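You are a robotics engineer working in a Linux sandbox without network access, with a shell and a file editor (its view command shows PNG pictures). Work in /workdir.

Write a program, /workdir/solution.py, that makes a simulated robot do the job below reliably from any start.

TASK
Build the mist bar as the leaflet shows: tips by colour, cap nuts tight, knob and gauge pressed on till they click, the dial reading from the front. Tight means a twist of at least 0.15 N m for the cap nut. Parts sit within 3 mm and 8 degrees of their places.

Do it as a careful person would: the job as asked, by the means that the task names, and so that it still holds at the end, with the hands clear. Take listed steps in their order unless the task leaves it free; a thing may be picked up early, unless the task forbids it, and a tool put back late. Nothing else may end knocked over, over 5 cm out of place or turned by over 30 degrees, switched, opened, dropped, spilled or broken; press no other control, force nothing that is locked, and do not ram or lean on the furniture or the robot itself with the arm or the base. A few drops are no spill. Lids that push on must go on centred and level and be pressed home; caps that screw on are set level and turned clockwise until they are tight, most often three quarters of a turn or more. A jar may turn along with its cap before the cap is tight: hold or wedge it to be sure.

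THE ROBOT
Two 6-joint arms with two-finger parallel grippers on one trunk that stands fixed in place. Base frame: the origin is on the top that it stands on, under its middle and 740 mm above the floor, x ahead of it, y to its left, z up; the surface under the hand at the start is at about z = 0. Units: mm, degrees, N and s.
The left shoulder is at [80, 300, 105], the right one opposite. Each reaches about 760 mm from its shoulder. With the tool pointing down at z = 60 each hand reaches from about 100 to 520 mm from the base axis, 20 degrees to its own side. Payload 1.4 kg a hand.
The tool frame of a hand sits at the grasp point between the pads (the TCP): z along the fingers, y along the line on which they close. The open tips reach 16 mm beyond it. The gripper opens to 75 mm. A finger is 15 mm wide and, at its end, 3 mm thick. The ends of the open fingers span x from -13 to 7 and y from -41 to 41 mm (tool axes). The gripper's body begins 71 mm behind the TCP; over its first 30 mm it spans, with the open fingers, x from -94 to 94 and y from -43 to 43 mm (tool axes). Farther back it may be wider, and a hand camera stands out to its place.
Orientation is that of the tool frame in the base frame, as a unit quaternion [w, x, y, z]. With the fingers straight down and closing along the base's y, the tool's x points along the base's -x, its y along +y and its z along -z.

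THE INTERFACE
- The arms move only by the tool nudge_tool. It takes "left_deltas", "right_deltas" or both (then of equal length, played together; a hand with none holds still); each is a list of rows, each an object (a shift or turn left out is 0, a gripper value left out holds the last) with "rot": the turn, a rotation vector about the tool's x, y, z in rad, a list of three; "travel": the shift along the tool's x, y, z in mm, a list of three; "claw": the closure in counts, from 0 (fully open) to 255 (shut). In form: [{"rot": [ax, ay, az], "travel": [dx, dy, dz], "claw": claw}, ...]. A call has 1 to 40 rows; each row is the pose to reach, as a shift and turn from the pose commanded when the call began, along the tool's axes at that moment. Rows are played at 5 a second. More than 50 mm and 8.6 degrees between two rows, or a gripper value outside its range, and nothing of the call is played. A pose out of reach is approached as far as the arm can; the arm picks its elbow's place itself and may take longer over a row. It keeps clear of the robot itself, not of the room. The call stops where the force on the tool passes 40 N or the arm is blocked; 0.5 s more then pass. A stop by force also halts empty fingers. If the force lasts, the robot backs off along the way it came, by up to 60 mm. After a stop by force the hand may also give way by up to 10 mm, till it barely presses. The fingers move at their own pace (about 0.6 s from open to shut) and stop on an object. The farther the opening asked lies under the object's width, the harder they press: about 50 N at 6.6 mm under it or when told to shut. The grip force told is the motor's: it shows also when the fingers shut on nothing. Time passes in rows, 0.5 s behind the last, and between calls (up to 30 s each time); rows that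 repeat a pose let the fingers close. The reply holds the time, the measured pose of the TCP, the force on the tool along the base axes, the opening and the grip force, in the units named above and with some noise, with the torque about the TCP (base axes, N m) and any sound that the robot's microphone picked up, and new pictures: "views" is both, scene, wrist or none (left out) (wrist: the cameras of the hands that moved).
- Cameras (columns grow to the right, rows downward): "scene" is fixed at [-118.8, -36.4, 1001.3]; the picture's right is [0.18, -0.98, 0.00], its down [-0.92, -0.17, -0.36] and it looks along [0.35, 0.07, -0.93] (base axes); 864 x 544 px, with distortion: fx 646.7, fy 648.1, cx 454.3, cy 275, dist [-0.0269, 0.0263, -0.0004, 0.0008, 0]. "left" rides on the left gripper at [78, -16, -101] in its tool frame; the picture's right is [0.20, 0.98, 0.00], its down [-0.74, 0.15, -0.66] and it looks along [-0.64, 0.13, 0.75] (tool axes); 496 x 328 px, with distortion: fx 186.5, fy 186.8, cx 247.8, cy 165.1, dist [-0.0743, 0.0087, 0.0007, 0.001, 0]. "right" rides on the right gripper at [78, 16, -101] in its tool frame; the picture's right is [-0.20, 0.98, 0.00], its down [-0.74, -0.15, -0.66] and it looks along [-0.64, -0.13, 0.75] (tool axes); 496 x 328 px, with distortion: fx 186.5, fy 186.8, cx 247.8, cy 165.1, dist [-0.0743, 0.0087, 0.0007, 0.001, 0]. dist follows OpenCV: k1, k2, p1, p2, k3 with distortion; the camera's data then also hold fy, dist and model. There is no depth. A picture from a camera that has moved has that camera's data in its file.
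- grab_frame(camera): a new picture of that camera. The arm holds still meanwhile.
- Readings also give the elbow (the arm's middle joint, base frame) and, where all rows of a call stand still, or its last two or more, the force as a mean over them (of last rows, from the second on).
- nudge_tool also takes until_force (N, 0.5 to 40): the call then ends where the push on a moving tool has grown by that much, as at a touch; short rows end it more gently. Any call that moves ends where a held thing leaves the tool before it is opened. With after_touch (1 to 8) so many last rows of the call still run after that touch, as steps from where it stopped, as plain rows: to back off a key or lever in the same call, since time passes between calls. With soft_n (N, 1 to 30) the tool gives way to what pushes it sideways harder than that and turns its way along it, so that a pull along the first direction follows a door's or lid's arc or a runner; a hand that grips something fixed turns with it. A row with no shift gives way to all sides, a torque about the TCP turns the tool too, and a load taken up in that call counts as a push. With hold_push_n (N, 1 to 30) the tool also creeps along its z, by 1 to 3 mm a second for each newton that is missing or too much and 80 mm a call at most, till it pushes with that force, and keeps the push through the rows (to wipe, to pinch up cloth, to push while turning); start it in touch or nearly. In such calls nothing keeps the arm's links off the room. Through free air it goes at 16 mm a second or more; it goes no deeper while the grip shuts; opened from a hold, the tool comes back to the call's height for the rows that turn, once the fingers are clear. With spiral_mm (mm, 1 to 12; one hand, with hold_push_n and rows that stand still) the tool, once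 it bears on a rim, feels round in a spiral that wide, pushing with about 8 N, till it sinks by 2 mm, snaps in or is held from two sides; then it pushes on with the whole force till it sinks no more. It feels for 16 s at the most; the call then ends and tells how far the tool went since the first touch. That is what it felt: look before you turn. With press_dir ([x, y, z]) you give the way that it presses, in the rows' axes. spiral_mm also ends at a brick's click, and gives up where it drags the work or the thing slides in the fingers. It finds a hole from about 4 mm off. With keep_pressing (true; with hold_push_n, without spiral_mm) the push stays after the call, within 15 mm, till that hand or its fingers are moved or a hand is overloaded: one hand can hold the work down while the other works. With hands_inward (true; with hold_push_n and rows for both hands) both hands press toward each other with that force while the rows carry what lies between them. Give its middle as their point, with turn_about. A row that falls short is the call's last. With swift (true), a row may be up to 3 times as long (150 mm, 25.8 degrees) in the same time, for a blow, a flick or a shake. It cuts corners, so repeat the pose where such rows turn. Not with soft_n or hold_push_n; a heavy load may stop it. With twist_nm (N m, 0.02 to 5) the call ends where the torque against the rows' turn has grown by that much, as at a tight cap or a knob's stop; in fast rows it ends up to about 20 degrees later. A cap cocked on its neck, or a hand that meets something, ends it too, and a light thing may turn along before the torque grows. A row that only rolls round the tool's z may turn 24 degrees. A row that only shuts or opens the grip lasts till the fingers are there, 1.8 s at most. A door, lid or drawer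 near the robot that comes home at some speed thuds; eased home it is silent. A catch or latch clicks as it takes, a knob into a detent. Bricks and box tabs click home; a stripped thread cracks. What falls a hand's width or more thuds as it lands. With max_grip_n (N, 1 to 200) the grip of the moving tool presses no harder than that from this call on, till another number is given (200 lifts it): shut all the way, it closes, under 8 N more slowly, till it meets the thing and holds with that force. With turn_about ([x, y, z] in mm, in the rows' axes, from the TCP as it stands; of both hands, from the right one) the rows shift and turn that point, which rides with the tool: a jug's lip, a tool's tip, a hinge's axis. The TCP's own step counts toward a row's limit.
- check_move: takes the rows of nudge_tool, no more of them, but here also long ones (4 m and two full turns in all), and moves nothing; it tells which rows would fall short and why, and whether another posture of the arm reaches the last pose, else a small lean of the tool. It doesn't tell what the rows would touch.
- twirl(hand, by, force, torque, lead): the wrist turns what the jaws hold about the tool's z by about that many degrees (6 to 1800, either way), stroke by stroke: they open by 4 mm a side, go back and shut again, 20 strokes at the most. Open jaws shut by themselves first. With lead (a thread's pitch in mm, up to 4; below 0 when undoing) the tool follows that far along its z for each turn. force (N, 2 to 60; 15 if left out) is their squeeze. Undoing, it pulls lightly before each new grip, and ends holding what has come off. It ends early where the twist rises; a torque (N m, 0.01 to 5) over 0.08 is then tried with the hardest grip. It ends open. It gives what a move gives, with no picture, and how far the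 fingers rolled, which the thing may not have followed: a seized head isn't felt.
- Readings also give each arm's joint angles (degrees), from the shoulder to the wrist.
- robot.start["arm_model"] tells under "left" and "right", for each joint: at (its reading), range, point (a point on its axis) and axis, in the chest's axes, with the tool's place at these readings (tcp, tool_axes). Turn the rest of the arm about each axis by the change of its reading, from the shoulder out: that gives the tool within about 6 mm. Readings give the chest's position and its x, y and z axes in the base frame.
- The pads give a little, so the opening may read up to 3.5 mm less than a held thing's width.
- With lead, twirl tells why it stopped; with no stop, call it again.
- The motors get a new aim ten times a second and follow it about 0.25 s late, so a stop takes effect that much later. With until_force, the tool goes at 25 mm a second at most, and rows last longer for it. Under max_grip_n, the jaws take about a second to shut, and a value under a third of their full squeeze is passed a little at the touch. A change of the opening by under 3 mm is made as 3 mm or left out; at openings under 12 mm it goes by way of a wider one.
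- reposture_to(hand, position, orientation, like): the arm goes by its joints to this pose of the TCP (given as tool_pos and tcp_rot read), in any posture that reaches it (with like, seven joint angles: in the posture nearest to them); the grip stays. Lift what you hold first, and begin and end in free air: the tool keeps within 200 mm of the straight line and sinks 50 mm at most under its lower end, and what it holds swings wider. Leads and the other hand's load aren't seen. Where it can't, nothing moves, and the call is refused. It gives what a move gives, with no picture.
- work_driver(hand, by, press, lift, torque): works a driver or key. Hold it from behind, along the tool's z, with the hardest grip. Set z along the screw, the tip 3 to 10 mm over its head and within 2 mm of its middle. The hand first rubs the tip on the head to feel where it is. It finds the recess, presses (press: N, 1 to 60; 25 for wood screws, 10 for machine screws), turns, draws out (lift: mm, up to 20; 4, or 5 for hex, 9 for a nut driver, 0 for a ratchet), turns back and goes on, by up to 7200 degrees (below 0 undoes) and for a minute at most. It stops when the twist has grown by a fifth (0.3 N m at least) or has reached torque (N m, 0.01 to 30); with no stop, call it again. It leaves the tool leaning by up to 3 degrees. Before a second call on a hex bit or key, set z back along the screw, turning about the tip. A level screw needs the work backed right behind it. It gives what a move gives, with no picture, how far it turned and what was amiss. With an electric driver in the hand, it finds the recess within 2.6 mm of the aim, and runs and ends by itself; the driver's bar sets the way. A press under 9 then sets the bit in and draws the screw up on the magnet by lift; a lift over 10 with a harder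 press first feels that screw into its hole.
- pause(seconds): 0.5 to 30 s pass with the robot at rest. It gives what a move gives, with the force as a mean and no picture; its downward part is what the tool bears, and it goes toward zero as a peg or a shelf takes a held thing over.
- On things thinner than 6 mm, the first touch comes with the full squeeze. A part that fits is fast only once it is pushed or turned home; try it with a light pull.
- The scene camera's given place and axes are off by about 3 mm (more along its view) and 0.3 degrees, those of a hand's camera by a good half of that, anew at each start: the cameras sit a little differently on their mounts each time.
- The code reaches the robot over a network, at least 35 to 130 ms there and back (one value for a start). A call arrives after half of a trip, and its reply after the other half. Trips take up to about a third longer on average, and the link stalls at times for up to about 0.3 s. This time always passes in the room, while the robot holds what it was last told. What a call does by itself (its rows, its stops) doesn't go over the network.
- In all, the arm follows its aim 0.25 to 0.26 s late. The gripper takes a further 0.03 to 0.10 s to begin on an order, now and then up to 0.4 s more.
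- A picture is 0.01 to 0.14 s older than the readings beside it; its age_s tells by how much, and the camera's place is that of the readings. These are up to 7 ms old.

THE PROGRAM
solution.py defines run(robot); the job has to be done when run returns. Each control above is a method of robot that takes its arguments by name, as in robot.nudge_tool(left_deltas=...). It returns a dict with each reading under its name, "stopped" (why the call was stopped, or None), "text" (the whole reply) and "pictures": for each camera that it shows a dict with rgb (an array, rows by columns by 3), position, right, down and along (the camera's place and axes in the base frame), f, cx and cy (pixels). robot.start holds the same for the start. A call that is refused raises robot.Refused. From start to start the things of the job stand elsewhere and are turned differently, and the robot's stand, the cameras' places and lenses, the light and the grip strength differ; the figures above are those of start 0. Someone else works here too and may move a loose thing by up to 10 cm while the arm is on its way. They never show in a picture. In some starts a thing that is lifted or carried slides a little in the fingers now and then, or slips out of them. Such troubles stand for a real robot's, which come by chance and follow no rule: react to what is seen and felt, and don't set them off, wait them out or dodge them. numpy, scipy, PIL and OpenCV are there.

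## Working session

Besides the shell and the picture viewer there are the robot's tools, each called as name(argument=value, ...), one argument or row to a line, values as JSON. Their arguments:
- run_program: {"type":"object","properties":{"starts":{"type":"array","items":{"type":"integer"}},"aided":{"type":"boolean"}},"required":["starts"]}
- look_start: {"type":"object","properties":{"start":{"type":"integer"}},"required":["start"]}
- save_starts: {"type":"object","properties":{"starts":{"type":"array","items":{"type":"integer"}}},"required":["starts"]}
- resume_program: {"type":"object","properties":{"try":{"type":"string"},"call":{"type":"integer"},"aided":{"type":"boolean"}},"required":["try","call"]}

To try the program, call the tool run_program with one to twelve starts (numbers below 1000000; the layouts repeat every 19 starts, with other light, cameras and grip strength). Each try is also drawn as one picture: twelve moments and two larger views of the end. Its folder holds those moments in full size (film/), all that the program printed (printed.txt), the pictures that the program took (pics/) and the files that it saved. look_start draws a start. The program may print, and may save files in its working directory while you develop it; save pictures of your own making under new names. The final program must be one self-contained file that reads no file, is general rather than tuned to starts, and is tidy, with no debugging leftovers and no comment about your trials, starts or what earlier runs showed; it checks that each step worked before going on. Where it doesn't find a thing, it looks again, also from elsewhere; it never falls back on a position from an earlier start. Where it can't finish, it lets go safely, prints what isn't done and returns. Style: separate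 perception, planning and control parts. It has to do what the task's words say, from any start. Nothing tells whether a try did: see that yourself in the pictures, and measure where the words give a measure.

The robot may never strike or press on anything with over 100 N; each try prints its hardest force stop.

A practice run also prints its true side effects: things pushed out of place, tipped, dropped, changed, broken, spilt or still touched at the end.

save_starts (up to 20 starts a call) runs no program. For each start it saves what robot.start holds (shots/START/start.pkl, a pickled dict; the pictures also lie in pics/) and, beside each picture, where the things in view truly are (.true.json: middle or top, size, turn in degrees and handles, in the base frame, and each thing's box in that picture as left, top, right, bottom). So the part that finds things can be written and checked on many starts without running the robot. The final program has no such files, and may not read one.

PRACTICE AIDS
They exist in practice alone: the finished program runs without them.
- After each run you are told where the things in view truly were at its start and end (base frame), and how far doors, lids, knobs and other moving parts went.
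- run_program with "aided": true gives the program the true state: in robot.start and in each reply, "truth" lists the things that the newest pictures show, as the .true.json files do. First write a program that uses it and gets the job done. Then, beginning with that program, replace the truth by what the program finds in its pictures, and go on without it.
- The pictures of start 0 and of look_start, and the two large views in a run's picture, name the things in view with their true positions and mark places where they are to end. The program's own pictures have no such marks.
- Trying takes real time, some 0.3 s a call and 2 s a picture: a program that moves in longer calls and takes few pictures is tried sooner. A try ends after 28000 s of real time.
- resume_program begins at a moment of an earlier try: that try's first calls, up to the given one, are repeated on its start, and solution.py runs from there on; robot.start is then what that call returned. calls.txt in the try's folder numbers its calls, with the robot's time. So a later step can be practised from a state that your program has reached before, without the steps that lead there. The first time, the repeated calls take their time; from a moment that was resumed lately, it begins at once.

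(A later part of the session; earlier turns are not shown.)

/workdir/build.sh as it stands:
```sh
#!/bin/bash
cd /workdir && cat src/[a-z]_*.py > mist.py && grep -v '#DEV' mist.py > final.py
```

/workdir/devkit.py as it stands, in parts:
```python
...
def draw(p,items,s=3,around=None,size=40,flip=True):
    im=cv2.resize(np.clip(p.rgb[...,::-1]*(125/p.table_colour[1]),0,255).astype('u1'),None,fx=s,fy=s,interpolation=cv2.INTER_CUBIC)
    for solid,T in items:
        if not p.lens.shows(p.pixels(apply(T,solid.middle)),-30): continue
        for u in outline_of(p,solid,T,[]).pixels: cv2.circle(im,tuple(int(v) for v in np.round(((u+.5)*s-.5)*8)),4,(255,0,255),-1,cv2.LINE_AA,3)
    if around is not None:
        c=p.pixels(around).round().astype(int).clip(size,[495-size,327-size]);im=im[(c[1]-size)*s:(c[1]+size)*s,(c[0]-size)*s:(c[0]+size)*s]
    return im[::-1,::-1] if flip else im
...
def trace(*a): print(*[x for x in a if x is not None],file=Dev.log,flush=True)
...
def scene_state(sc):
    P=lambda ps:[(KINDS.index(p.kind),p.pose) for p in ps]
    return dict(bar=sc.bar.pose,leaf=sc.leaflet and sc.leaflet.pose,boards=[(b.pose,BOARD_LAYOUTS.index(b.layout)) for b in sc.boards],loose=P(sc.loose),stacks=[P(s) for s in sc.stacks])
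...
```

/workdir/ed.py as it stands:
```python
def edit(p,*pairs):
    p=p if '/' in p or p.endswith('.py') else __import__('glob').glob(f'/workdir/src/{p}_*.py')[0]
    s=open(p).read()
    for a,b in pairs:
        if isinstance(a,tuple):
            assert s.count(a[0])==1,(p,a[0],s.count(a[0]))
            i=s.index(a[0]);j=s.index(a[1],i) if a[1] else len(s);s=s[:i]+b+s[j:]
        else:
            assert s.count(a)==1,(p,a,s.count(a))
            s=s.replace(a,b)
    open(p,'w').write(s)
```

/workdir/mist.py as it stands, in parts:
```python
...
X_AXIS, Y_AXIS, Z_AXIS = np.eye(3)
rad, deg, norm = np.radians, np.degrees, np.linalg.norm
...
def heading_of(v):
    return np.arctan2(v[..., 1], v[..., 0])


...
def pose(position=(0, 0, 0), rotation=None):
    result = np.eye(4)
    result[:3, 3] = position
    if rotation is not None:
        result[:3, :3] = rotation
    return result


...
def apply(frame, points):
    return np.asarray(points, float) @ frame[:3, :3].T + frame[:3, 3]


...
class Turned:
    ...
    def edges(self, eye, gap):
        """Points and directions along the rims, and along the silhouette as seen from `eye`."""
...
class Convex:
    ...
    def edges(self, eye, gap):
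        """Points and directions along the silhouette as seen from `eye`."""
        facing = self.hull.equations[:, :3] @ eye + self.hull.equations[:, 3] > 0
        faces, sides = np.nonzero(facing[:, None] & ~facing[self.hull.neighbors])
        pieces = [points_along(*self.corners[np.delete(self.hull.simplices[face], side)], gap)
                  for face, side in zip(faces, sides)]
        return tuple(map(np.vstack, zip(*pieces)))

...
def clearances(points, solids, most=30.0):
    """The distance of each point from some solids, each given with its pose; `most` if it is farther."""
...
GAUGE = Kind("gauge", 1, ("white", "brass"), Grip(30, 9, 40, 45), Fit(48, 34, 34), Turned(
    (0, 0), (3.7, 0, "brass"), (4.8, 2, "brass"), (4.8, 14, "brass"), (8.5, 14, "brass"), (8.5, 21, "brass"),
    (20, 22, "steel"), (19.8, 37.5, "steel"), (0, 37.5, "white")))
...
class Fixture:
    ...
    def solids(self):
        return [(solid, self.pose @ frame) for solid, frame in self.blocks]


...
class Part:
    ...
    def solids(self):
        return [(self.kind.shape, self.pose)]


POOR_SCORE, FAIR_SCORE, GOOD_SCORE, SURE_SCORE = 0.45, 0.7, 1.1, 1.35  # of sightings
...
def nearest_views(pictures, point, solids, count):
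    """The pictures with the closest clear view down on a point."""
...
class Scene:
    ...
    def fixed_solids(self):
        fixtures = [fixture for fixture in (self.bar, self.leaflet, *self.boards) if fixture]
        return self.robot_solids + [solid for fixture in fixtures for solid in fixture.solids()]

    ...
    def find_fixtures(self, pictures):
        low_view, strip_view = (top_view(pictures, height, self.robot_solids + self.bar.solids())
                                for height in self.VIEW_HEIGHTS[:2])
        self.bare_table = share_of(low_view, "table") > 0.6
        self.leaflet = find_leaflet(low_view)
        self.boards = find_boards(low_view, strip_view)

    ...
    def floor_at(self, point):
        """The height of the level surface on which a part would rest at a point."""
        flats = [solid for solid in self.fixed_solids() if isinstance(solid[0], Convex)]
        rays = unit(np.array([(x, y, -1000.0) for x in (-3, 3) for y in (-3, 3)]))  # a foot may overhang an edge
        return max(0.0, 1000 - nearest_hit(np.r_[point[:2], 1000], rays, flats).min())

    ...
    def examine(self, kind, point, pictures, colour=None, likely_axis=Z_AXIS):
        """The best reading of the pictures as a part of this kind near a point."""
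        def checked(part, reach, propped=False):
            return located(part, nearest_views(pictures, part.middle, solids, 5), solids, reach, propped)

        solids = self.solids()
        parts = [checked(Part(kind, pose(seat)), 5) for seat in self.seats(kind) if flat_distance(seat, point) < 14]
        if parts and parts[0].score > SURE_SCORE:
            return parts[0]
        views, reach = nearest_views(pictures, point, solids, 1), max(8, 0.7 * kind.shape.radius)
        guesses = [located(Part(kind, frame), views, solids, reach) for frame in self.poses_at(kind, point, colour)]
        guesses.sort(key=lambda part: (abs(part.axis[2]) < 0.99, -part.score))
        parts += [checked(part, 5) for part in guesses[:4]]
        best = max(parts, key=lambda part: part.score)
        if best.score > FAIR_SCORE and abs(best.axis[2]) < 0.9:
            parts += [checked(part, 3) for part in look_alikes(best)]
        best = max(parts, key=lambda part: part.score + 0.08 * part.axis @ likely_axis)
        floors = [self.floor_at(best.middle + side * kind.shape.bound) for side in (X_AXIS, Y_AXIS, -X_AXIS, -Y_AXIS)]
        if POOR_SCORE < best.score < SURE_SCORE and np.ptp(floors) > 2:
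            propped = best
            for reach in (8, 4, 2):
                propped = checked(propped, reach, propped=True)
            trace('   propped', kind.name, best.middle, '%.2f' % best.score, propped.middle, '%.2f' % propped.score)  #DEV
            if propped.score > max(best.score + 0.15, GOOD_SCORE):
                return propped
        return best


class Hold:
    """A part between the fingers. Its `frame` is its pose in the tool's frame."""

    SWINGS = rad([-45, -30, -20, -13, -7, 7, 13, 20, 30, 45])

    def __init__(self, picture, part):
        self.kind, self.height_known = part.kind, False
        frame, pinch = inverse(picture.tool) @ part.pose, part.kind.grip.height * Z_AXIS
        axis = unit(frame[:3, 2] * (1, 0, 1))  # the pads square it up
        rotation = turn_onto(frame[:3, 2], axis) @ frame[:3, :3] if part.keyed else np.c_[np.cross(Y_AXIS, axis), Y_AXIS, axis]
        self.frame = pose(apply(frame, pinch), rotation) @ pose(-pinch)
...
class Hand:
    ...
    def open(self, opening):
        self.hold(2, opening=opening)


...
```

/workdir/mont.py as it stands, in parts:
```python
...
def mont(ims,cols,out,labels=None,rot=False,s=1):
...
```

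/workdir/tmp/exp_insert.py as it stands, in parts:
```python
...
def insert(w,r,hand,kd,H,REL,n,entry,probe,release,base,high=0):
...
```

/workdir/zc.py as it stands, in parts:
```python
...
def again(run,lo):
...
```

```bash
cd /workdir; cat tmp/q1.txt tmp/q2.txt; grep -a -B3 -A3 "NO MOVE" runs/035_start39/log.txt | head -30; cat dev_drop2.py; cat dev_drop.py
```

```text
035_start42 833 11s truth [321.0, -291.0, 26.0] 38 score there 1.59 views [280, 287, 312, 313, 316] | found [ 325. -286.   28.] L53 1.46
035_start39 823 47s truth [386.0, -242.0, 16.0] 58 score there 1.19 views [232, 255, 283, 287, 299] | found [ 388. -213.   17.] L55 1.19
035_start39 848 42s truth [386.0, -242.0, 16.0] 58 score there 1.14 views [253, 256, 308, 340, 349] | found [ 363. -199.   18.] L7 1.17
035_start39 902 51s truth [386.0, -242.0, 16.0] 58 score there 1.10 views [296, 371, 375, 395] | found [361.  82.  16.] L4 1.40
035_start39 926 55s truth [386.0, -242.0, 16.0] 58 score there 1.17 views [231, 255, 284, 287, 299] | found [ 394. -197.   10.] L46 1.14
035_start39 951 40s truth [386.0, -242.0, 16.0] 58 score there 1.13 views [254, 257, 308, 341, 349] | found [ 361. -206.   20.] L9 1.17
035_start43 744 41s truth [241.0, -332.0, 26.0] 42 score there 1.35 views [197, 416, 430, 494] | found [ 231. -354.   28.] L53 1.21
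TROUBLE dropped 796
LOOK AGAIN 799
FOUND [(array([ 385., -242.,   14.]), 53, 1.13)] truth [([386.0, -242.0, 16.0], 58)]
NO MOVE gauge [(array([ 385.32, -242.31,   14.14]), array([0.77, 0.24, 0.6 ]))]
LOOK AGAIN 823
FOUND [(array([ 386., -242.,   14.]), 53, 1.15)] truth [([386.0, -242.0, 16.0], 58)]
NO MOVE gauge [(array([ 386.  , -241.77,   14.14]), array([0.8 , 0.09, 0.6 ]))]
LOOK AGAIN 848
FOUND [(array([ 387., -243.,   14.]), 53, 1.12)] truth [([386.0, -242.0, 16.0], 58)]
NO MOVE gauge [(array([ 386.56, -242.7 ,   14.14]), array([0.8 , 0.11, 0.6 ]))]
LOOK AGAIN 871
FOUND [(array([ 384., -241.,   14.]), 53, 1.2)] truth [([386.0, -242.0, 16.0], 58)]
NO MOVE gauge [(array([ 384.22, -241.38,   14.14]), array([0.8 , 0.09, 0.6 ]))]
LOOK AGAIN 902
FOUND [(array([ 387., -244.,   14.]), 53, 1.1)] truth [([386.0, -242.0, 16.0], 58)]
NO MOVE gauge [(array([ 386.8 , -243.68,   14.14]), array([0.8 , 0.09, 0.6 ]))]
LOOK AGAIN 926
FOUND [(array([ 386., -241.,   14.]), 53, 1.14)] truth [([386.0, -242.0, 16.0], 58)]
NO MOVE gauge [(array([ 386.08, -241.39,   14.14]), array([0.8 , 0.08, 0.6 ]))]
LOOK AGAIN 951
FOUND [(array([ 386., -241.,   14.]), 53, 1.14)] truth [([386.0, -242.0, 16.0], 58)]
NO MOVE gauge [(array([ 385.7 , -240.65,   14.14]), array([0.8, 0.1, 0.6]))]
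LOOK AGAIN 974
FOUND [(array([ 384., -241.,   14.]), 53, 1.21)] truth [([386.0, -242.0, 16.0], 58)]
NO MOVE gauge [(array([ 383.99, -241.19,   14.14]), array([0.8 , 0.09, 0.6 ]))]
LOOK AGAIN 1005
FOUND [(array([ 386., -243.,   14.]), 53, 1.13)] truth [([386.0, -242.0, 16.0], 58)]
NO MOVE gauge [(array([ 385.87, -242.69,   14.14]), array([0.8 , 0.06, 0.6 ]))]
LOOK AGAIN 1029
LOST gauge
import sys
sys.path.insert(0,'/workdir')
import devkit,mist,numpy as np
from mist import *
KEEP=lambda s:True
DROPS={GAUGE:5}
class Lost(Exception): pass
def run(robot):
    devkit.Dev.cap=4000
    r=devkit.begin(robot);rng=np.random.default_rng(int(abs(robot.start['left_tool_pos'][2])*10));drops=dict(DROPS);seat={};since=[0,None]
    steps=mist.leaflet_steps;mist.leaflet_steps=lambda c:[s for s in steps(c) if KEEP(s)]
    mist.MOVES_PER_STEP=80
    carry=Handler.carry
    def dropping(s,goals,height):
        seat.setdefault(s.kind,s.move.part.middle)
        if not is_on_table(goals[0]):
            s.release_for(goals)
            if since[1] is s.kind: mist.trace('RECOVERED',s.kind.name,'after',since[0]);since[1]=None
            if drops.get(s.kind):
                drops[s.kind]-=1;h=s.hand;a=seat[s.kind];b=goals[0][:3,3];still=rng.random()<.45;p=a+(b-a)*(0 if still else rng.uniform(0,.9))
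                at=lambda p:pose(np.r_[p[:2],30],pointing(heading_of(p-h.arm.base),np.arccos(-h.tool[2,2])))
                s.worker.travel(h,at(p),[s.hold.corners()])
                if still: h.glide(raised(h.tool,-rng.uniform(0,50)))
                mist.trace('FORCED DROP',s.kind.name,h.tool[:3,3]);since[:]=0,s.kind
                if still: h.open(s.kind.grip.width+3)
                else: h.glide(shifted(h.tool,unit((b-a)*(1,1,0))*70),200,opening=s.kind.grip.width+8)
                h.close(20);raise Trouble('dropped')
        return carry(s,goals,height)
    Handler.carry=dropping
    nm=Planner.next_move;ini={}
    def only_dropped(s,kind,goal):
        since[0]+=1
        if since[1] is kind and since[0]>9: mist.trace('LOST',kind.name);raise Lost
        T=[(t['centre'],t['tilt']) for t in r.truth() if devkit.NAME.get(t['name']) is kind]
        ps=[p for p in s.scene.loose if p.kind is kind]
        if since[1] is kind: mist.trace('FOUND',[(p.middle.round(),round(deg(np.arccos(p.axis[2]))),round(p.score,2)) for p in ps],'truth',T)
        if kind not in ini: ini[kind]=[p.middle for p in ps]
        new=[p for p in ps if min([99]+[norm(p.middle-m) for m in ini[kind]])>8];old={p:p.score for p in ps}
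        if new and len(ps)>1:
            for p in ps: p.score=1.5 if p in new else .1
        try: return nm(s,kind,goal)
        finally:
            for p in ps: p.score=old[p]
    Planner.next_move=only_dropped
    try: mist.run(r)
    except Lost: print('lost')
    finally: devkit.end()
import sys
sys.path.insert(0,'/workdir')
import devkit,mist,numpy as np
from mist import *
KEEP=lambda s:s[1] in (0,2,4)
DROPS=[STRAINER,SEAL,*TIPS.values(),NUT,SPOOL,KNOB,GAUGE]
def run(robot):
    r=devkit.begin(robot);rng=np.random.default_rng(int(abs(robot.start['left_tool_pos'][2])*10));drops=list(DROPS)
    steps=mist.leaflet_steps;mist.leaflet_steps=lambda c:[s for s in steps(c) if KEEP(s)]
    carry=Handler.carry
    def dropping(s,goals,height):
        if s.kind in drops and not is_on_table(goals[0]):
            drops.remove(s.kind);h=s.hand;a=h.tool[:3,3];b=goals[0][:3,3];p=a+(b-a)*rng.uniform(.2,.8)
            s.worker.travel(h,pose(np.r_[p[:2],30],pointing(heading_of(p-h.arm.base),rng.uniform(.2,.7))),[s.hold.corners()])
            mist.trace('FORCED DROP',s.kind.name,h.tool[:3,3]);h.open(60);h.close(20);raise Trouble('dropped')
        return carry(s,goals,height)
    Handler.carry=dropping
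    nm=Planner.next_move;ini={}
    def only_dropped(s,kind,goal):
        ps=[p for p in s.scene.loose if p.kind is kind]
        if kind not in ini: ini[kind]=[p.middle for p in ps];return nm(s,kind,goal)
        new=[p for p in ps if min(norm(p.middle-m) for m in ini[kind])>8];old={p:p.score for p in ps}
        if new:
            for p in ps: p.score=1.5 if p in new else .1
        try: return nm(s,kind,goal)
        finally:
            for p in ps: p.score=old[p]
    Planner.next_move=only_dropped
    try: mist.run(r)
    finally: devkit.end()
```

```bash
cd /workdir; cat > /tmp/e.py <<'E'
import sys;sys.path.insert(0,'/workdir')
from ed import edit
edit('e',(('''        best = max(parts, key=lambda part: part.score + 0.08 * part.axis @ likely_axis)
''','''

class Hold'''),'''        best = max(parts, key=lambda part: part.score + 0.08 * part.axis @ likely_axis)
        if POOR_SCORE < best.score < SURE_SCORE and self.is_near_edge(best):
            propped = checked(checked(checked(best, 8, True), 4, True), 2, True)
            trace('   propped', kind.name, best.middle, '%.2f' % best.score, propped.middle, '%.2f' % propped.score)  #DEV
            if propped.score > max(best.score + 0.15, GOOD_SCORE) and abs(self.gap_under(propped)) < 3:
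                return propped
        return best

    def is_near_edge(self, part):
        sides = part.kind.shape.bound * np.array([X_AXIS, Y_AXIS, -X_AXIS, -Y_AXIS])
        return np.ptp([self.floor_at(point) for point in part.middle + sides]) > 2

    def gap_under(self, part):
        """How far a part is from touching the table or a fixture; less than 0 where it would cut into one."""
        rims = apply(part.pose, part.kind.shape.edges(1000 * Z_AXIS, 4)[0])
        return min(rims[:, 2].min(), clearances(rims, self.fixed_solids()).min())
'''))
E
python /tmp/e.py; ./build.sh; export OMP_NUM_THREADS=1; (python zq.py 035_start39:823,848,902 032_start20:802 > tmp/q1.txt 2>&1 &  python zq.py 035_start39:926,951,799 032_start24:887 > tmp/q2.txt 2>&1; wait); cat tmp/q1.txt tmp/q2.txt
```

```text
035_start39 823 43s truth [386.0, -242.0, 16.0] 58 score there 1.19 views [232, 255, 283, 287, 299] | found [ 386. -242.   14.] L53 1.15
035_start39 848 34s truth [386.0, -242.0, 16.0] 58 score there 1.14 views [253, 256, 308, 340, 349] | found [ 387. -243.   14.] L53 1.12
035_start39 902 40s truth [386.0, -242.0, 16.0] 58 score there 1.10 views [296, 371, 375, 395] | found [ 387. -243.   14.] L53 1.11
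032_start20 802 33s truth [374.0, -453.0, 25.0] 158 score there 1.35 views [305, 325, 348, 370] | found [ 373. -453.   25.] L157 1.30
035_start39 926 44s truth [386.0, -242.0, 16.0] 58 score there 1.17 views [231, 255, 284, 287, 299] | found [ 386. -241.   14.] L53 1.14
035_start39 951 37s truth [386.0, -242.0, 16.0] 58 score there 1.13 views [254, 257, 308, 341, 349] | found [ 386. -242.   14.] L53 1.13
035_start39 799 39s truth [386.0, -242.0, 16.0] 58 score there 1.12 views [296, 373, 378, 395] | found [ 386. -242.   14.] L53 1.13
032_start24 887 27s truth [171.0, -349.0, 23.0] 166 score there 1.46 views [202, 220, 322] | found [ 171. -351.   19.] L180 1.24
```

```bash
cd /workdir; cat > zw.py <<'E'
from zq import *
sc,pics,T=again('035_start39',799);sc.find_fixtures(pics);sc.loose=[];p=sc.examine(GAUGE,np.array([386,-242,20.]),pics,'white');sc.loose=[p]
print(sc.bar.pose[:3,3],[b.pose[:3,3] for b in sc.boards],[deg(heading_of(b.pose[:,0])) for b in sc.boards],sc.leaflet.pose[:3,3])
mont([draw(v,p.solids(),3,p.middle,70) for v in nearest_views(pics,p.middle,sc.solids(),3)],3,'tmp/m.png',s=1)
pickle.dump((sc.bare_table,scene_state(sc)),open('tmp/wedge.pkl','wb'))
E
OMP_NUM_THREADS=1 python zw.py
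```

```text
[368.78 -59.94   0.  ] [array([256., 140.,   0.]), array([ 364., -336.,    0.])] [np.float64(-90.00000000000001), np.float64(-110.00000000000001)] [480.01  13.58   0.  ]
```

View /workdir/tmp/m.png

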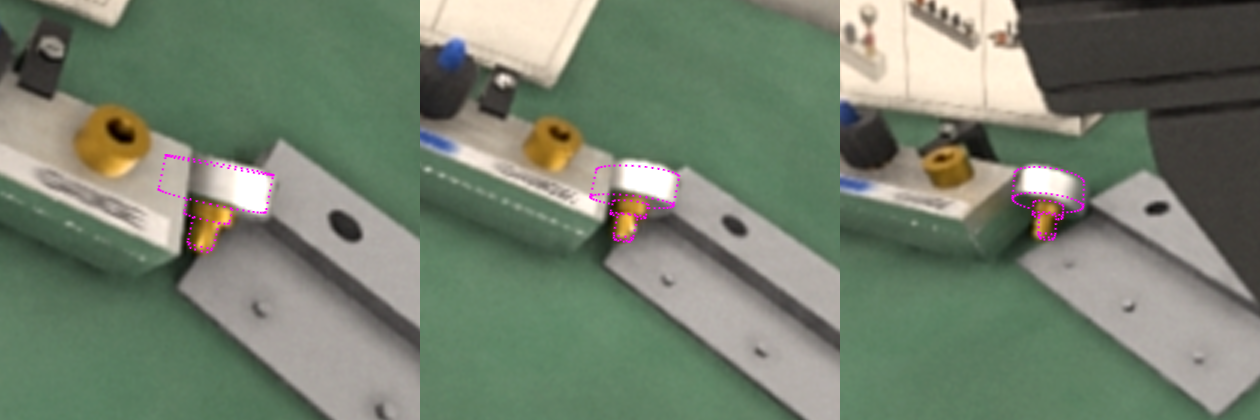

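```bash
cd /workdir; ./build.sh; cp dev_drop.py solution.py
```

```text
(no output)
```

run_program(
  starts=[47,48,49,50,51,52],
  aided=true,
)

```text
start 47: the program ran to its end; ended at 2580 s after 1086 calls; force stops 0; side effects: none; picture: runs/037_start47/film.png
truly, at the start (base frame, mm): green strainer middle [252.0, 205.0, 18.0], turned -67.0 degrees; black seal middle [216.0, 115.0, 14.0], turned -67.0 degrees; red spray tip middle [205.0, -439.0, 13.0], turned 17.0 degrees; green strainer middle [396.0, 164.0, 18.0], turned -158.0 degrees; black seal middle [237.0, 64.0, 14.0], turned -67.0 degrees; yellow spray tip middle [203.0, -328.0, 13.0], turned 32.0 degrees; green strainer middle [138.0, -139.0, 18.0], turned 76.0 degrees; black seal middle [258.0, 13.0, 14.0], turned -67.0 degrees; brass valve spool middle [307.0, -159.0, 19.0], turned -63.0 degrees; cap nut middle [216.0, -81.0, 13.0], turned -82.0 degrees; cap nut middle [245.0, -133.0, 13.0], turned -98.0 degrees; cap nut middle [263.0, -217.0, 13.0], turned -68.0 degrees; orange valve knob middle [378.0, 79.0, 9.0], turned 92.0 degrees; pressure gauge middle [267.0, -432.0, 23.0], turned -84.0 degrees; leaflet middle [535.0, -208.0, 133.0], turned -95.0 degrees; tip board middle [235.0, -395.0, 7.0], turned -84.0 degrees
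truly, at the end (base frame, mm): green strainer middle [252.0, 205.0, 18.0], turned -67.0 degrees; black seal middle [216.0, 115.0, 14.0], turned -67.0 degrees; red spray tip middle [205.0, -439.0, 13.0], turned 17.0 degrees; green strainer middle [413.0, 183.0, 8.0], turned 152.0 degrees; yellow spray tip middle [377.0, -161.0, 66.0], turned -22.0 degrees; black seal middle [258.0, 13.0, 14.0], turned -67.0 degrees; blue spray tip middle [204.0, -398.0, 13.0], turned -84.0 degrees; brass valve spool middle [388.0, -53.0, 41.0], turned -83.0 degrees; cap nut middle [377.0, -160.0, 51.0], turned -119.0 degrees; cap nut middle [300.0, -110.0, 16.0], turned -123.0 degrees; cap nut middle [263.0, -217.0, 13.0], turned -68.0 degrees; orange valve knob middle [377.0, -35.0, 57.0], turned 122.0 degrees; pressure gauge middle [377.0, -285.0, 53.0], turned -91.0 degrees; tip board middle [235.0, -395.0, 7.0], turned -84.0 degrees; strainer board middle [261.0, 74.0, 9.0], turned -67.0 degrees; leaflet middle [535.0, -208.0, 133.0], turned -95.0 degrees
Trying again, as dropped.
Trying again, as dropped.
Trying again, as the seal can't be set down the way it is held.
Trying again, as the fingers did not close on the seal.
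Trying again, as the right hand was stopped in row 1 (right hand): the held thing left the tool; the commanded pose is now the measured one.
Trying again, as dropped.
Trying again, as dropped.
Trying again, as dropped.
Trying again, as dropped.
Trying again, as dropped.

start 48: the program ran to its end; ended at 2295 s after 932 calls; force stops 0; side effects: none; picture: runs/037_start48/film.png
truly, at the start (base frame, mm): green strainer middle [148.0, -101.0, 18.0], turned -56.0 degrees; black seal middle [251.0, 93.0, 14.0], turned -92.0 degrees; red spray tip middle [276.0, -444.0, 13.0], turned -70.0 degrees; green strainer middle [167.0, -56.0, 18.0], turned -111.0 degrees; black seal middle [249.0, 38.0, 14.0], turned -92.0 degrees; yellow spray tip middle [260.0, -350.0, 13.0], turned -156.0 degrees; green strainer middle [274.0, -85.0, 18.0], turned -6.0 degrees; black seal middle [247.0, -16.0, 14.0], turned -92.0 degrees; blue spray tip middle [257.0, -393.0, 13.0], turned -70.0 degrees; cap nut middle [213.0, -118.0, 13.0], turned -106.0 degrees; cap nut middle [301.0, -144.0, 13.0], turned 164.0 degrees; cap nut middle [288.0, -231.0, 13.0], turned 135.0 degrees; orange valve knob middle [470.0, 128.0, 9.0], turned 179.0 degrees; pressure gauge middle [327.0, -410.0, 23.0], turned -70.0 degrees; tip board middle [287.0, -382.0, 7.0], turned -70.0 degrees; leaflet middle [625.0, -99.0, 133.0], turned -89.0 degrees
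truly, at the end (base frame, mm): green strainer middle [148.0, -101.0, 18.0], turned -56.0 degrees; red spray tip middle [276.0, -444.0, 13.0], turned -70.0 degrees; green strainer middle [167.0, -56.0, 18.0], turned -111.0 degrees; yellow spray tip middle [260.0, -350.0, 13.0], turned -156.0 degrees; green strainer middle [377.0, -160.0, 44.0], turned 112.0 degrees; black seal middle [311.0, -113.0, 2.0], turned -97.0 degrees; blue spray tip middle [257.0, -393.0, 13.0], turned -70.0 degrees; cap nut middle [208.0, -117.0, 13.0], turned -117.0 degrees; cap nut middle [299.0, -145.0, 13.0], turned 165.0 degrees; cap nut middle [288.0, -231.0, 13.0], turned 135.0 degrees; orange valve knob middle [377.0, -35.0, 57.0], turned 158.0 degrees; pressure gauge middle [377.0, -285.0, 53.0], turned -91.0 degrees; tip board middle [287.0, -382.0, 7.0], turned -70.0 degrees; strainer board middle [275.0, 37.0, 9.0], turned -93.0 degrees
Trying again, as dropped.
Trying again, as dropped.
Trying again, as the fingers did not close on the seal.
Trying again, as the fingers did not close on the seal.
Trying again, as the fingers did not close on the seal.
Trying again, as the fingers did not close on the seal.
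Trying again, as the fingers did not close on the seal.
Trying again, as the fingers did not close on the seal.
Trying again, as the fingers did not close on the seal.
Trying again, as the fingers did not close on the seal.
Trying again, as the fingers did not close on the seal.
Not done: the seal on port 3 from the left.
Not done: the yellow tip on port 3 from the left.
Not done: the cap nut on port 3 from the left.
Trying again, as dropped.
Trying again, as the right hand was stopped in row 6 (right hand): the held thing left the tool; the commanded pose is now the measured one.
Trying again, as dropped.
Trying again, as dropped.

start 49: the program ran to its end; ended at 1983 s after 967 calls; force stops 0; side effects: none; picture: runs/037_start49/film.png
truly, at the start (base frame, mm): green strainer middle [173.0, 456.0, 18.0], turned 79.0 degrees; black seal middle [242.0, 508.0, 14.0], turned -88.0 degrees; green strainer middle [416.0, 314.0, 18.0], turned 137.0 degrees; black seal middle [245.0, 453.0, 14.0], turned -88.0 degrees; yellow spray tip middle [115.0, 204.0, 13.0], turned -110.0 degrees; green strainer middle [302.0, 309.0, 18.0], turned 96.0 degrees; black seal middle [247.0, 398.0, 14.0], turned -88.0 degrees; blue spray tip middle [93.0, 140.0, 13.0], turned 11.0 degrees; brass valve spool middle [281.0, -41.0, 19.0], turned 169.0 degrees; cap nut middle [212.0, 319.0, 13.0], turned -75.0 degrees; cap nut middle [282.0, 247.0, 13.0], turned -100.0 degrees; cap nut middle [289.0, 188.0, 13.0], turned -57.0 degrees; orange valve knob middle [389.0, 567.0, 9.0], turned 23.0 degrees; pressure gauge middle [139.0, 94.0, 23.0], turned -110.0 degrees; strainer board middle [271.0, 454.0, 9.0], turned -88.0 degrees
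truly, at the end (base frame, mm): green strainer middle [311.0, 293.0, 8.0], turned -47.0 degrees; black seal middle [242.0, 508.0, 14.0], turned -88.0 degrees; yellow spray tip middle [376.0, 240.0, 66.0], turned -106.0 degrees; black seal middle [247.0, 398.0, 14.0], turned -88.0 degrees; blue spray tip middle [93.0, 140.0, 13.0], turned 11.0 degrees; cap nut middle [377.0, 240.0, 51.0], turned -161.0 degrees; cap nut middle [282.0, 247.0, 13.0], turned -100.0 degrees; cap nut middle [281.0, 203.0, 13.0], turned -117.0 degrees; orange valve knob middle [377.0, 365.0, 57.0], turned -129.0 degrees; pressure gauge middle [377.0, 115.0, 53.0], turned -91.0 degrees; strainer board middle [271.0, 454.0, 9.0], turned -88.0 degrees; tip board middle [126.0, 141.0, 7.0], turned -110.0 degrees; leaflet middle [591.0, 361.0, 133.0], turned -84.0 degrees
Trying again, as dropped.
Trying again, as dropped.
Trying again, as the fingers did not close on the seal.
Trying again, as the fingers did not close on the seal.
Trying again, as dropped.
Trying again, as dropped.
Trying again, as dropped.
Trying again, as dropped.
Trying again, as the knob does not go in.
Trying again, as dropped.

start 50: the program ran to its end; ended at 2392 s after 891 calls; force stops 0; side effects: none; picture: runs/037_start50/film.png
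truly, at the start (base frame, mm): green strainer middle [130.0, 136.0, 18.0], turned 43.0 degrees; red spray tip middle [183.0, -313.0, 13.0], turned -87.0 degrees; green strainer middle [130.0, 0.0, 18.0], turned -113.0 degrees; black seal middle [199.0, 192.0, 14.0], turned -90.0 degrees; yellow spray tip middle [177.0, -203.0, 13.0], turned -87.0 degrees; green strainer middle [236.0, 87.0, 18.0], turned 176.0 degrees; black seal middle [199.0, 137.0, 14.0], turned -90.0 degrees; blue spray tip middle [180.0, -258.0, 13.0], turned -87.0 degrees; brass valve spool middle [147.0, -44.0, 19.0], turned 133.0 degrees; cap nut middle [204.0, 45.0, 13.0], turned 1.0 degrees; cap nut middle [256.0, -39.0, 13.0], turned -87.0 degrees; cap nut middle [243.0, -118.0, 13.0], turned -94.0 degrees; orange valve knob middle [335.0, 202.0, 9.0], turned 163.0 degrees; pressure gauge middle [242.0, -295.0, 23.0], turned -87.0 degrees; tip board middle [212.0, -256.0, 7.0], turned -87.0 degrees; strainer board middle [225.0, 192.0, 9.0], turned -90.0 degrees
truly, at the end (base frame, mm): green strainer middle [130.0, 136.0, 18.0], turned 43.0 degrees; red spray tip middle [183.0, -313.0, 13.0], turned -87.0 degrees; green strainer middle [130.0, 0.0, 18.0], turned -113.0 degrees; black seal middle [199.0, 192.0, 14.0], turned -90.0 degrees; yellow spray tip middle [177.0, -203.0, 13.0], turned -87.0 degrees; green strainer middle [327.0, -10.0, 44.0], turned 157.0 degrees; black seal middle [287.0, 42.0, 2.0], turned -111.0 degrees; blue spray tip middle [180.0, -258.0, 13.0], turned -87.0 degrees; cap nut middle [204.0, 45.0, 13.0], turned 1.0 degrees; cap nut middle [256.0, -39.0, 13.0], turned -87.0 degrees; cap nut middle [243.0, -118.0, 13.0], turned -94.0 degrees; orange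 valve knob middle [327.0, 115.0, 57.0], turned 97.0 degrees; pressure gauge middle [327.0, -135.0, 53.0], turned -91.0 degrees; tip board middle [212.0, -256.0, 7.0], turned -87.0 degrees; strainer board middle [225.0, 192.0, 9.0], turned -90.0 degrees
Trying again, as dropped.
Trying again, as dropped.
Trying again, as the fingers did not close on the seal.
Trying again, as the fingers did not close on the seal.
Trying again, as the fingers did not close on the seal.
Trying again, as the fingers did not close on the seal.
Trying again, as the fingers did not close on the seal.
Trying again, as the fingers did not close on the seal.
Trying again, as the fingers did not close on the seal.
Trying again, as the fingers did not close on the seal.
Trying again, as the fingers did not close on the seal.
Not done: the seal on port 3 from the left.
Not done: the yellow tip on port 3 from the left.
Not done: the cap nut on port 3 from the left.
Trying again, as dropped.
Trying again, as dropped.
Trying again, as the fingers did not close on the knob.
Trying again, as dropped.

start 51: the program ran to its end; ended at 2595 s after 1006 calls; force stops 0; side effects: none; picture: runs/037_start51/film.png
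truly, at the start (base frame, mm): green strainer middle [441.0, 40.0, 18.0], turned -13.0 degrees; black seal middle [232.0, 95.0, 14.0], turned -90.0 degrees; red spray tip middle [271.0, -475.0, 13.0], turned -94.0 degrees; green strainer middle [136.0, -26.0, 18.0], turned 101.0 degrees; black seal middle [232.0, 40.0, 14.0], turned -90.0 degrees; yellow spray tip middle [279.0, -365.0, 13.0], turned -94.0 degrees; green strainer middle [275.0, -79.0, 18.0], turned -15.0 degrees; black seal middle [232.0, -15.0, 14.0], turned -90.0 degrees; blue spray tip middle [275.0, -420.0, 13.0], turned -94.0 degrees; brass valve spool middle [99.0, -37.0, 19.0], turned 170.0 degrees; cap nut middle [208.0, -103.0, 13.0], turned -116.0 degrees; cap nut middle [292.0, -138.0, 13.0], turned -106.0 degrees; cap nut middle [201.0, -172.0, 13.0], turned -69.0 degrees; orange valve knob middle [393.0, 122.0, 9.0], turned -57.0 degrees; pressure gauge middle [332.0, -464.0, 23.0], turned -94.0 degrees; leaflet middle [552.0, -276.0, 133.0], turned -97.0 degrees
truly, at the end (base frame, mm): black seal middle [233.0, 98.0, 14.0], turned -90.0 degrees; red spray tip middle [271.0, -475.0, 13.0], turned -95.0 degrees; green strainer middle [377.0, -160.0, 44.0], turned 89.0 degrees; black seal middle [260.0, -193.0, 2.0], turned 17.0 degrees; yellow spray tip middle [249.0, -355.0, 9.0], turned -103.0 degrees; green strainer middle [321.0, -163.0, 8.0], turned -57.0 degrees; black seal middle [240.0, -19.0, 12.0], turned -144.0 degrees; blue spray tip middle [276.0, -420.0, 13.0], turned -95.0 degrees; cap nut middle [208.0, -103.0, 13.0], turned -116.0 degrees; cap nut middle [292.0, -138.0, 13.0], turned -106.0 degrees; cap nut middle [201.0, -172.0, 13.0], turned -69.0 degrees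; orange valve knob middle [377.0, -35.0, 57.0], turned 10.0 degrees; pressure gauge middle [377.0, -285.0, 53.0], turned -90.0 degrees; tip board middle [308.0, -422.0, 7.0], turned -95.0 degrees; leaflet middle [552.0, -276.0, 133.0], turned -97.0 degrees; strainer board middle [258.0, 43.0, 9.0], turned -91.0 degrees
Trying again, as dropped.
Trying again, as dropped.
Trying again, as the fingers did not close on the seal.
Trying again, as the fingers did not close on the seal.
Trying again, as the fingers did not close on the seal.
Trying again, as the fingers did not close on the seal.
Trying again, as the fingers did not close on the seal.
Trying again, as the fingers did not close on the seal.
Trying again, as the fingers did not close on the seal.
Trying again, as the seal is not where it was.
Not done: the seal on port 3 from the left.
Not done: the yellow tip on port 3 from the left.
Not done: the cap nut on port 3 from the left.
Trying again, as dropped.
Trying again, as dropped.
Trying again, as dropped.
Trying again, as the gauge is not where it was.
Trying again, as the gauge is not where it was.
Trying again, as the gauge is not where it was.
Trying again, as the fingers did not close on the gauge.

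start 52: the program ran to its end; ended at 2879 s after 1197 calls; force stops 0; side effects: none; picture: runs/037_start52/film.png
truly, at the start (base frame, mm): green strainer middle [282.0, 129.0, 18.0], turned -11.0 degrees; black seal middle [171.0, 297.0, 14.0], turned -94.0 degrees; red spray tip middle [234.0, -234.0, 13.0], turned -89.0 degrees; green strainer middle [474.0, 98.0, 18.0], turned 11.0 degrees; black seal middle [167.0, 242.0, 14.0], turned -94.0 degrees; yellow spray tip middle [232.0, -124.0, 13.0], turned -89.0 degrees; green strainer middle [165.0, 40.0, 18.0], turned 10.0 degrees; black seal middle [163.0, 187.0, 14.0], turned -94.0 degrees; blue spray tip middle [248.0, -188.0, 13.0], turned 92.0 degrees; brass valve spool middle [124.0, 10.0, 19.0], turned 115.0 degrees; cap nut middle [306.0, 174.0, 13.0], turned -86.0 degrees; cap nut middle [254.0, 68.0, 13.0], turned -103.0 degrees; cap nut middle [242.0, -44.0, 13.0], turned -103.0 degrees; orange valve knob middle [334.0, 279.0, 9.0], turned -131.0 degrees; pressure gauge middle [293.0, -218.0, 23.0], turned -89.0 degrees; tip board middle [265.0, -178.0, 7.0], turned -89.0 degrees
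truly, at the end (base frame, mm): green strainer middle [377.0, 40.0, 44.0], turned -6.0 degrees; black seal middle [172.0, 300.0, 14.0], turned -95.0 degrees; red spray tip middle [234.0, -234.0, 13.0], turned -89.0 degrees; green strainer middle [474.0, 98.0, 18.0], turned 11.0 degrees; black seal middle [167.0, 245.0, 14.0], turned -95.0 degrees; yellow spray tip middle [232.0, -124.0, 13.0], turned -90.0 degrees; green strainer middle [165.0, 40.0, 18.0], turned 10.0 degrees; black seal middle [325.0, 22.0, 2.0], turned -145.0 degrees; blue spray tip middle [248.0, -188.0, 13.0], turned 92.0 degrees; cap nut middle [306.0, 174.0, 13.0], turned -86.0 degrees; cap nut middle [254.0, 68.0, 13.0], turned -103.0 degrees; cap nut middle [242.0, -44.0, 13.0], turned -104.0 degrees; orange valve knob middle [377.0, 165.0, 57.0], turned 70.0 degrees; pressure gauge middle [377.0, -85.0, 53.0], turned -89.0 degrees; strainer board middle [193.0, 243.0, 9.0], turned -95.0 degrees; tip board middle [265.0, -178.0, 7.0], turned -89.0 degrees
Trying again, as dropped.
Trying again, as dropped.
Trying again, as the fingers did not close on the seal.
Trying again, as the fingers did not close on the seal.
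Trying again, as the fingers did not close on the seal.
Trying again, as the fingers did not close on the seal.
Trying again, as the fingers did not close on the seal.
Trying again, as the fingers did not close on the seal.
Trying again, as the fingers did not close on the seal.
Trying again, as the fingers did not close on the seal.
Not done: the seal on port 3 from the left.
Not done: the yellow tip on port 3 from the left.
Not done: the cap nut on port 3 from the left.
Trying again, as dropped.
Trying again, as dropped.
Trying again, as dropped.
Trying again, as the robot refused a move (it found no way there; nothing moved).
Trying again, as the left hand does not reach far enough.
Trying again, as the gauge can't be set down the way it is held.
Trying again, as the gauge does not click.
```

```bash
cd /workdir; awk '/^spool/{p=1} /^gauge/{p=0} p' runs/037_start47/log.txt | grep -av "track\|propped" | cut -c1-170 | head -60; for s in 48 50; do awk '/FORCED DROP seal/{p=1} /^spool/{p=0} p' runs/037_start$s/log.txt | grep -av "propped" | cut -c1-170 | head -32; done
```

```text
spool 0 right 30/10 45/10 cost 1.4 [ 304.58 -160.18   18.75] -> [376.1  -35.51  22.  ] call 687
  take tries 3 miss [0.15 0.4  0.27]
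  closed 12.9 mid [-0.97  0.   12.67] T(2.6 -0.5 0.2) t0 z0-38
   slip? 1.14/1.14 [-0.03  0.05  0.12] -0 T(2.5 0.1 0.8) t1 z29-67
FORCED DROP spool [350.04 -74.64 118.42]
TROUBLE dropped 706
LOOK AGAIN 709
NO MOVE spool [(array([386.77, -54.03,  39.89]), array([0.99, 0.13, 0.  ]))]
LOOK AGAIN 731
NO MOVE spool [(array([387.46, -54.77,  39.89]), array([1.  , 0.07, 0.  ]))]
LOOK AGAIN 753
NO MOVE spool [(array([387.85, -54.22,  39.89]), array([0.99, 0.12, 0.  ]))]
LOOK AGAIN 779
NO MOVE spool [(array([388.07, -54.18,  39.89]), array([1.  , 0.02, 0.  ]))]
LOOK AGAIN 800
   seen_on 1.22 0.80 -0.2
   seen_on 1.24 0.87 -0.3
   seen_on 1.16 0.68 -0.8
   seen_on 0.88 0.56 -1.0
knob 0 left -30/10 -45/10 cost 1.1 [377.07  78.47   9.  ] -> [376.1  -35.51  48.  ] call 822
  floor 5.0 err -0.9 [-2.3, 1.6, 2.4]
  take tries 3 miss [0.69 0.28 0.03]
  closed 33.0 mid [ 1.19  0.21 12.73] T(0.0 0.1 0.9) t0 z0-18
   slip? 1.50/1.50 [ 0.29 -0.02 -0.28] 0 T(1.5 -0.1 0.0) t1 z27-46
FORCED DROP knob [375.08  16.23 109.45]
TROUBLE dropped 842
LOOK AGAIN 845
knob 0 left -105/46 90/-44 cost 11.4 [381.84 151.29   9.  ] -> [368.  265.   16.5] call 867
  floor 1.0 err -1.4 [-2.3, 0.1, 2.8]
  take tries 2 miss [ 0.33 -1.12  0.33]
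  closed 33.3 mid [-2.36  0.64 13.16] T(0.2 -1.5 2.4) t177 z0-20
   slip? 1.22/1.22 [-0.94  0.12 -0.34] -0 T(-0.0 -1.1 0.9) t177 z28-48
   slip? 1.33/1.33 [ 0.02 -0.03  0.28] 0 T(0.9 0.6 0.7) t90 z80-128
  carry 90/-43 886
  put down 1.64 [ 0.04 -1.    0.  ] T(1.0 0.2 0.5) t90 z-7-41
knob 0 left -88/-39 -75/20 cost 3.3 [367.95 254.76  16.5 ] -> [160. -32.   0.] call 894
  take tries 1 miss [ 0.37  0.35 -0.69]
  closed 33.0 mid [ 1.3  0.1 16.4] T(-0.5 -0.5 0.5) t90 z-7-41
   slip? 1.56/1.56 [-0.04 -0.23  0.15] 0 T(0.2 -0.3 0.3) t90 z21-69
   slip? 1.57/1.57 [ 0.09 -0.1  -0.27] -0 T(1.2 -0.6 -3.0) t31 z80-120
  carry -75/20 907
  put down 1.61 [0. 0. 1.] T(0.6 2.6 -0.0) t0 z0-18
knob 0 right 75/10 45/10 cost 1.0 [160.42 -31.55   9.  ] -> [376.1  -35.51  48.  ] call 915
  floor 5.0 err 3.3 [0.2, -2.0, 6.5]
  take tries 5 miss [ 0.13  1.27 -0.32]
  closed 33.0 mid [ 0.35 -0.29 13.12] T(3.4 2.2 -3.3) t0 z0-18
   slip? 1.48/1.48 [-0.17  0.19  0.37] 0 T(2.9 1.5 -2.4) t0 z28-47
   slip? 1.47/1.47 [-0.09 -0.15  0.14] 0 T(0.4 0.8 -0.0) t0 z88-107
  carry 45/10 935
   hover 2 (-1.0 -4.6 -2.1) lean 1 T(0.2 0.3 -0.1) t2 z62-81
   slip? 1.14/1.17 [-7.91 -0.1   1.71] -45 T(5.4 3.3 -4.4) t2 z52-71
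   rim z 7.2 then (-1.3 -6.2 0.5) T(4.8 0.1 -5.0) t2 z52-71
   hover 6 (0.2 -0.2 -2.2) lean 44 T(5.6 -0.5 -4.6) t0 z55-73
  peck 4.6 [-6.8, -6.4, -0.9]
  snapped before 27 yaw 121
  home? T(-0.1 0.4 0.0) t0 z48-66 yaw 122
   seen_on 1.48 0.94 0.5
FORCED DROP seal [319.56 -99.07 103.73]
TROUBLE dropped 155
LOOK AGAIN 158
seal 2 right 75/0 0/0 cost 6.0 [ 311.55 -105.9     1.85] -> [ 375.74 -159.81   53.  ] call 183
   track 1.53 (0.3 0.5 0.0) T(1.8 -0.5 0.1) t180 z0-4
   track 1.53 (-0.8 0.4 -0.0) T(2.5 0.1 0.1) t180 z0-4
  floor 1.0 err -0.0 [-2.8, -2.5, 2.7]
   track 1.27 (1.1 -0.9 0.0) T(1.3 -0.7 0.2) t180 z0-4
   track 1.28 (-0.6 -0.3 -0.0) T(1.1 -0.0 0.2) t180 z0-4
   track 1.26 (0.1 -0.6 0.0) T(0.6 0.0 0.2) t180 z0-4
   track 1.22 (-0.2 0.2 -0.0) T(0.8 0.2 0.2) t180 z0-4
   track 1.26 (0.2 0.1 0.0) T(0.8 0.0 0.2) t180 z0-4
   track 1.25 (0.0 0.1 -0.0) T(0.9 0.0 0.2) t180 z0-4
  take tries 5 miss [ 2.15  0.29 -0.24]
TROUBLE the fingers did not close on the seal 199
LOOK AGAIN 204
seal 2 right 105/0 60/0 cost 8.3 [ 309.5  -108.33    1.85] -> [ 375.74 -159.81   53.  ] call 226
   track 1.50 (1.1 -0.2 0.0) T(1.6 -0.8 0.2) t180 z0-4
   track 1.59 (0.9 0.9 0.0) T(2.7 -1.4 0.2) t180 z0-4
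  floor 1.0 err -0.1 [-3.9, -3.7, 2.9]
   track 1.18 (0.2 -0.6 0.0) T(2.2 -1.7 0.2) t180 z0-4
   track 1.22 (0.2 -0.1 0.0) T(2.1 -1.9 0.2) t180 z0-4
  take tries 2 miss [-0.37 -0.26  0.32]
TROUBLE the fingers did not close on the seal 238
LOOK AGAIN 243
seal 2 right 15/0 -30/0 cost 10.4 [ 309.08 -107.27    1.85] -> [ 375.74 -159.81   53.  ] call 266
   track 1.50 (-0.6 0.8 -0.0) T(2.7 -0.4 0.1) t180 z0-4
   track 1.50 (0.2 0.4 0.0) T(2.7 -0.8 0.1) t180 z0-4
  floor 1.0 err 2.2 [-3.4, -1.8, 4.8]
   track 1.42 (-0.5 -0.5 -0.0) T(3.0 -0.2 -2.1) t180 z0-4
   track 1.40 (-0.1 0.4 -0.0) T(3.2 -0.5 -2.1) t180 z0-4
   track 1.40 (-0.2 0.1 -0.0) T(3.4 -0.5 -2.1) t180 z0-4
FORCED DROP seal [274.2   50.2  106.36]
TROUBLE dropped 123
LOOK AGAIN 126
seal 2 left -165/-10 45/-10 cost 10.0 [279.52  41.42   1.85] -> [326.01 -10.35  53.  ] call 153
   track 1.33 (-0.3 0.8 -0.0) T(1.0 1.2 0.1) t0 z0-4
   track 1.37 (-0.5 -0.9 -0.0) T(0.7 0.3 0.1) t0 z0-4
  floor 1.0 err 1.2 [0.8, -2.0, 5.5]
   track 0.80 (1.2 0.7 0.0) T(1.7 1.2 -1.0) t0 z0-4
   track 0.94 (-1.2 -0.1 -0.0) T(0.6 0.8 -1.0) t0 z0-4
  take tries 2 miss [ 0.24 -0.41  0.14]
TROUBLE the fingers did not close on the seal 165
LOOK AGAIN 170
seal 2 left -165/-10 -135/-10 cost 14.8 [279.85  41.55   1.85] -> [326.01 -10.35  53.  ] call 196
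   track 1.34 (0.2 0.6 0.0) T(1.2 1.1 0.2) t0 z0-4
   track 1.29 (0.1 -0.3 -0.0) T(1.3 0.8 0.2) t0 z0-4
  floor 1.0 err 1.2 [-1.2, 2.3, 4.0]
   track 0.81 (0.0 -0.3 -0.0) T(1.4 0.5 -1.0) t0 z0-4
  take tries 1 miss [0.48 0.84 0.04]
TROUBLE the fingers did not close on the seal 207
LOOK AGAIN 212
seal 2 right 0/30 45/30 cost 17.5 [280.54  40.3    1.85] -> [326.01 -10.35  53.  ] call 239
   track 1.42 (-1.4 1.6 -0.0) T(1.9 -0.9 0.1) t0 z0-4
   track 1.44 (0.2 -0.4 0.0) T(1.7 -0.5 0.1) t0 z0-4
  floor 1.0 err 2.2 [-2.4, -3.0, 2.9]
   track 1.25 (-2.2 0.3 -0.0) T(3.9 -0.8 -2.0) t0 z0-4
   track 1.31 (-0.4 0.1 -0.0) T(4.3 -0.9 -2.0) t0 z0-4
  take tries 2 miss [ 0.05 -0.97  0.18]
TROUBLE the fingers did not close on the seal 249
  STOP stopped in row 1 (right hand): the held thing left the tool; the commanded pose is now the 250
LOOK AGAIN 252
seal 2 right 0/46 60/46 cost 43.8 [286.39  41.92   1.85] -> [192. -16.   0.] call 278
   track 1.46 (-1.2 1.4 -0.0) T(1.8 -1.3 0.2) t0 z0-4
```

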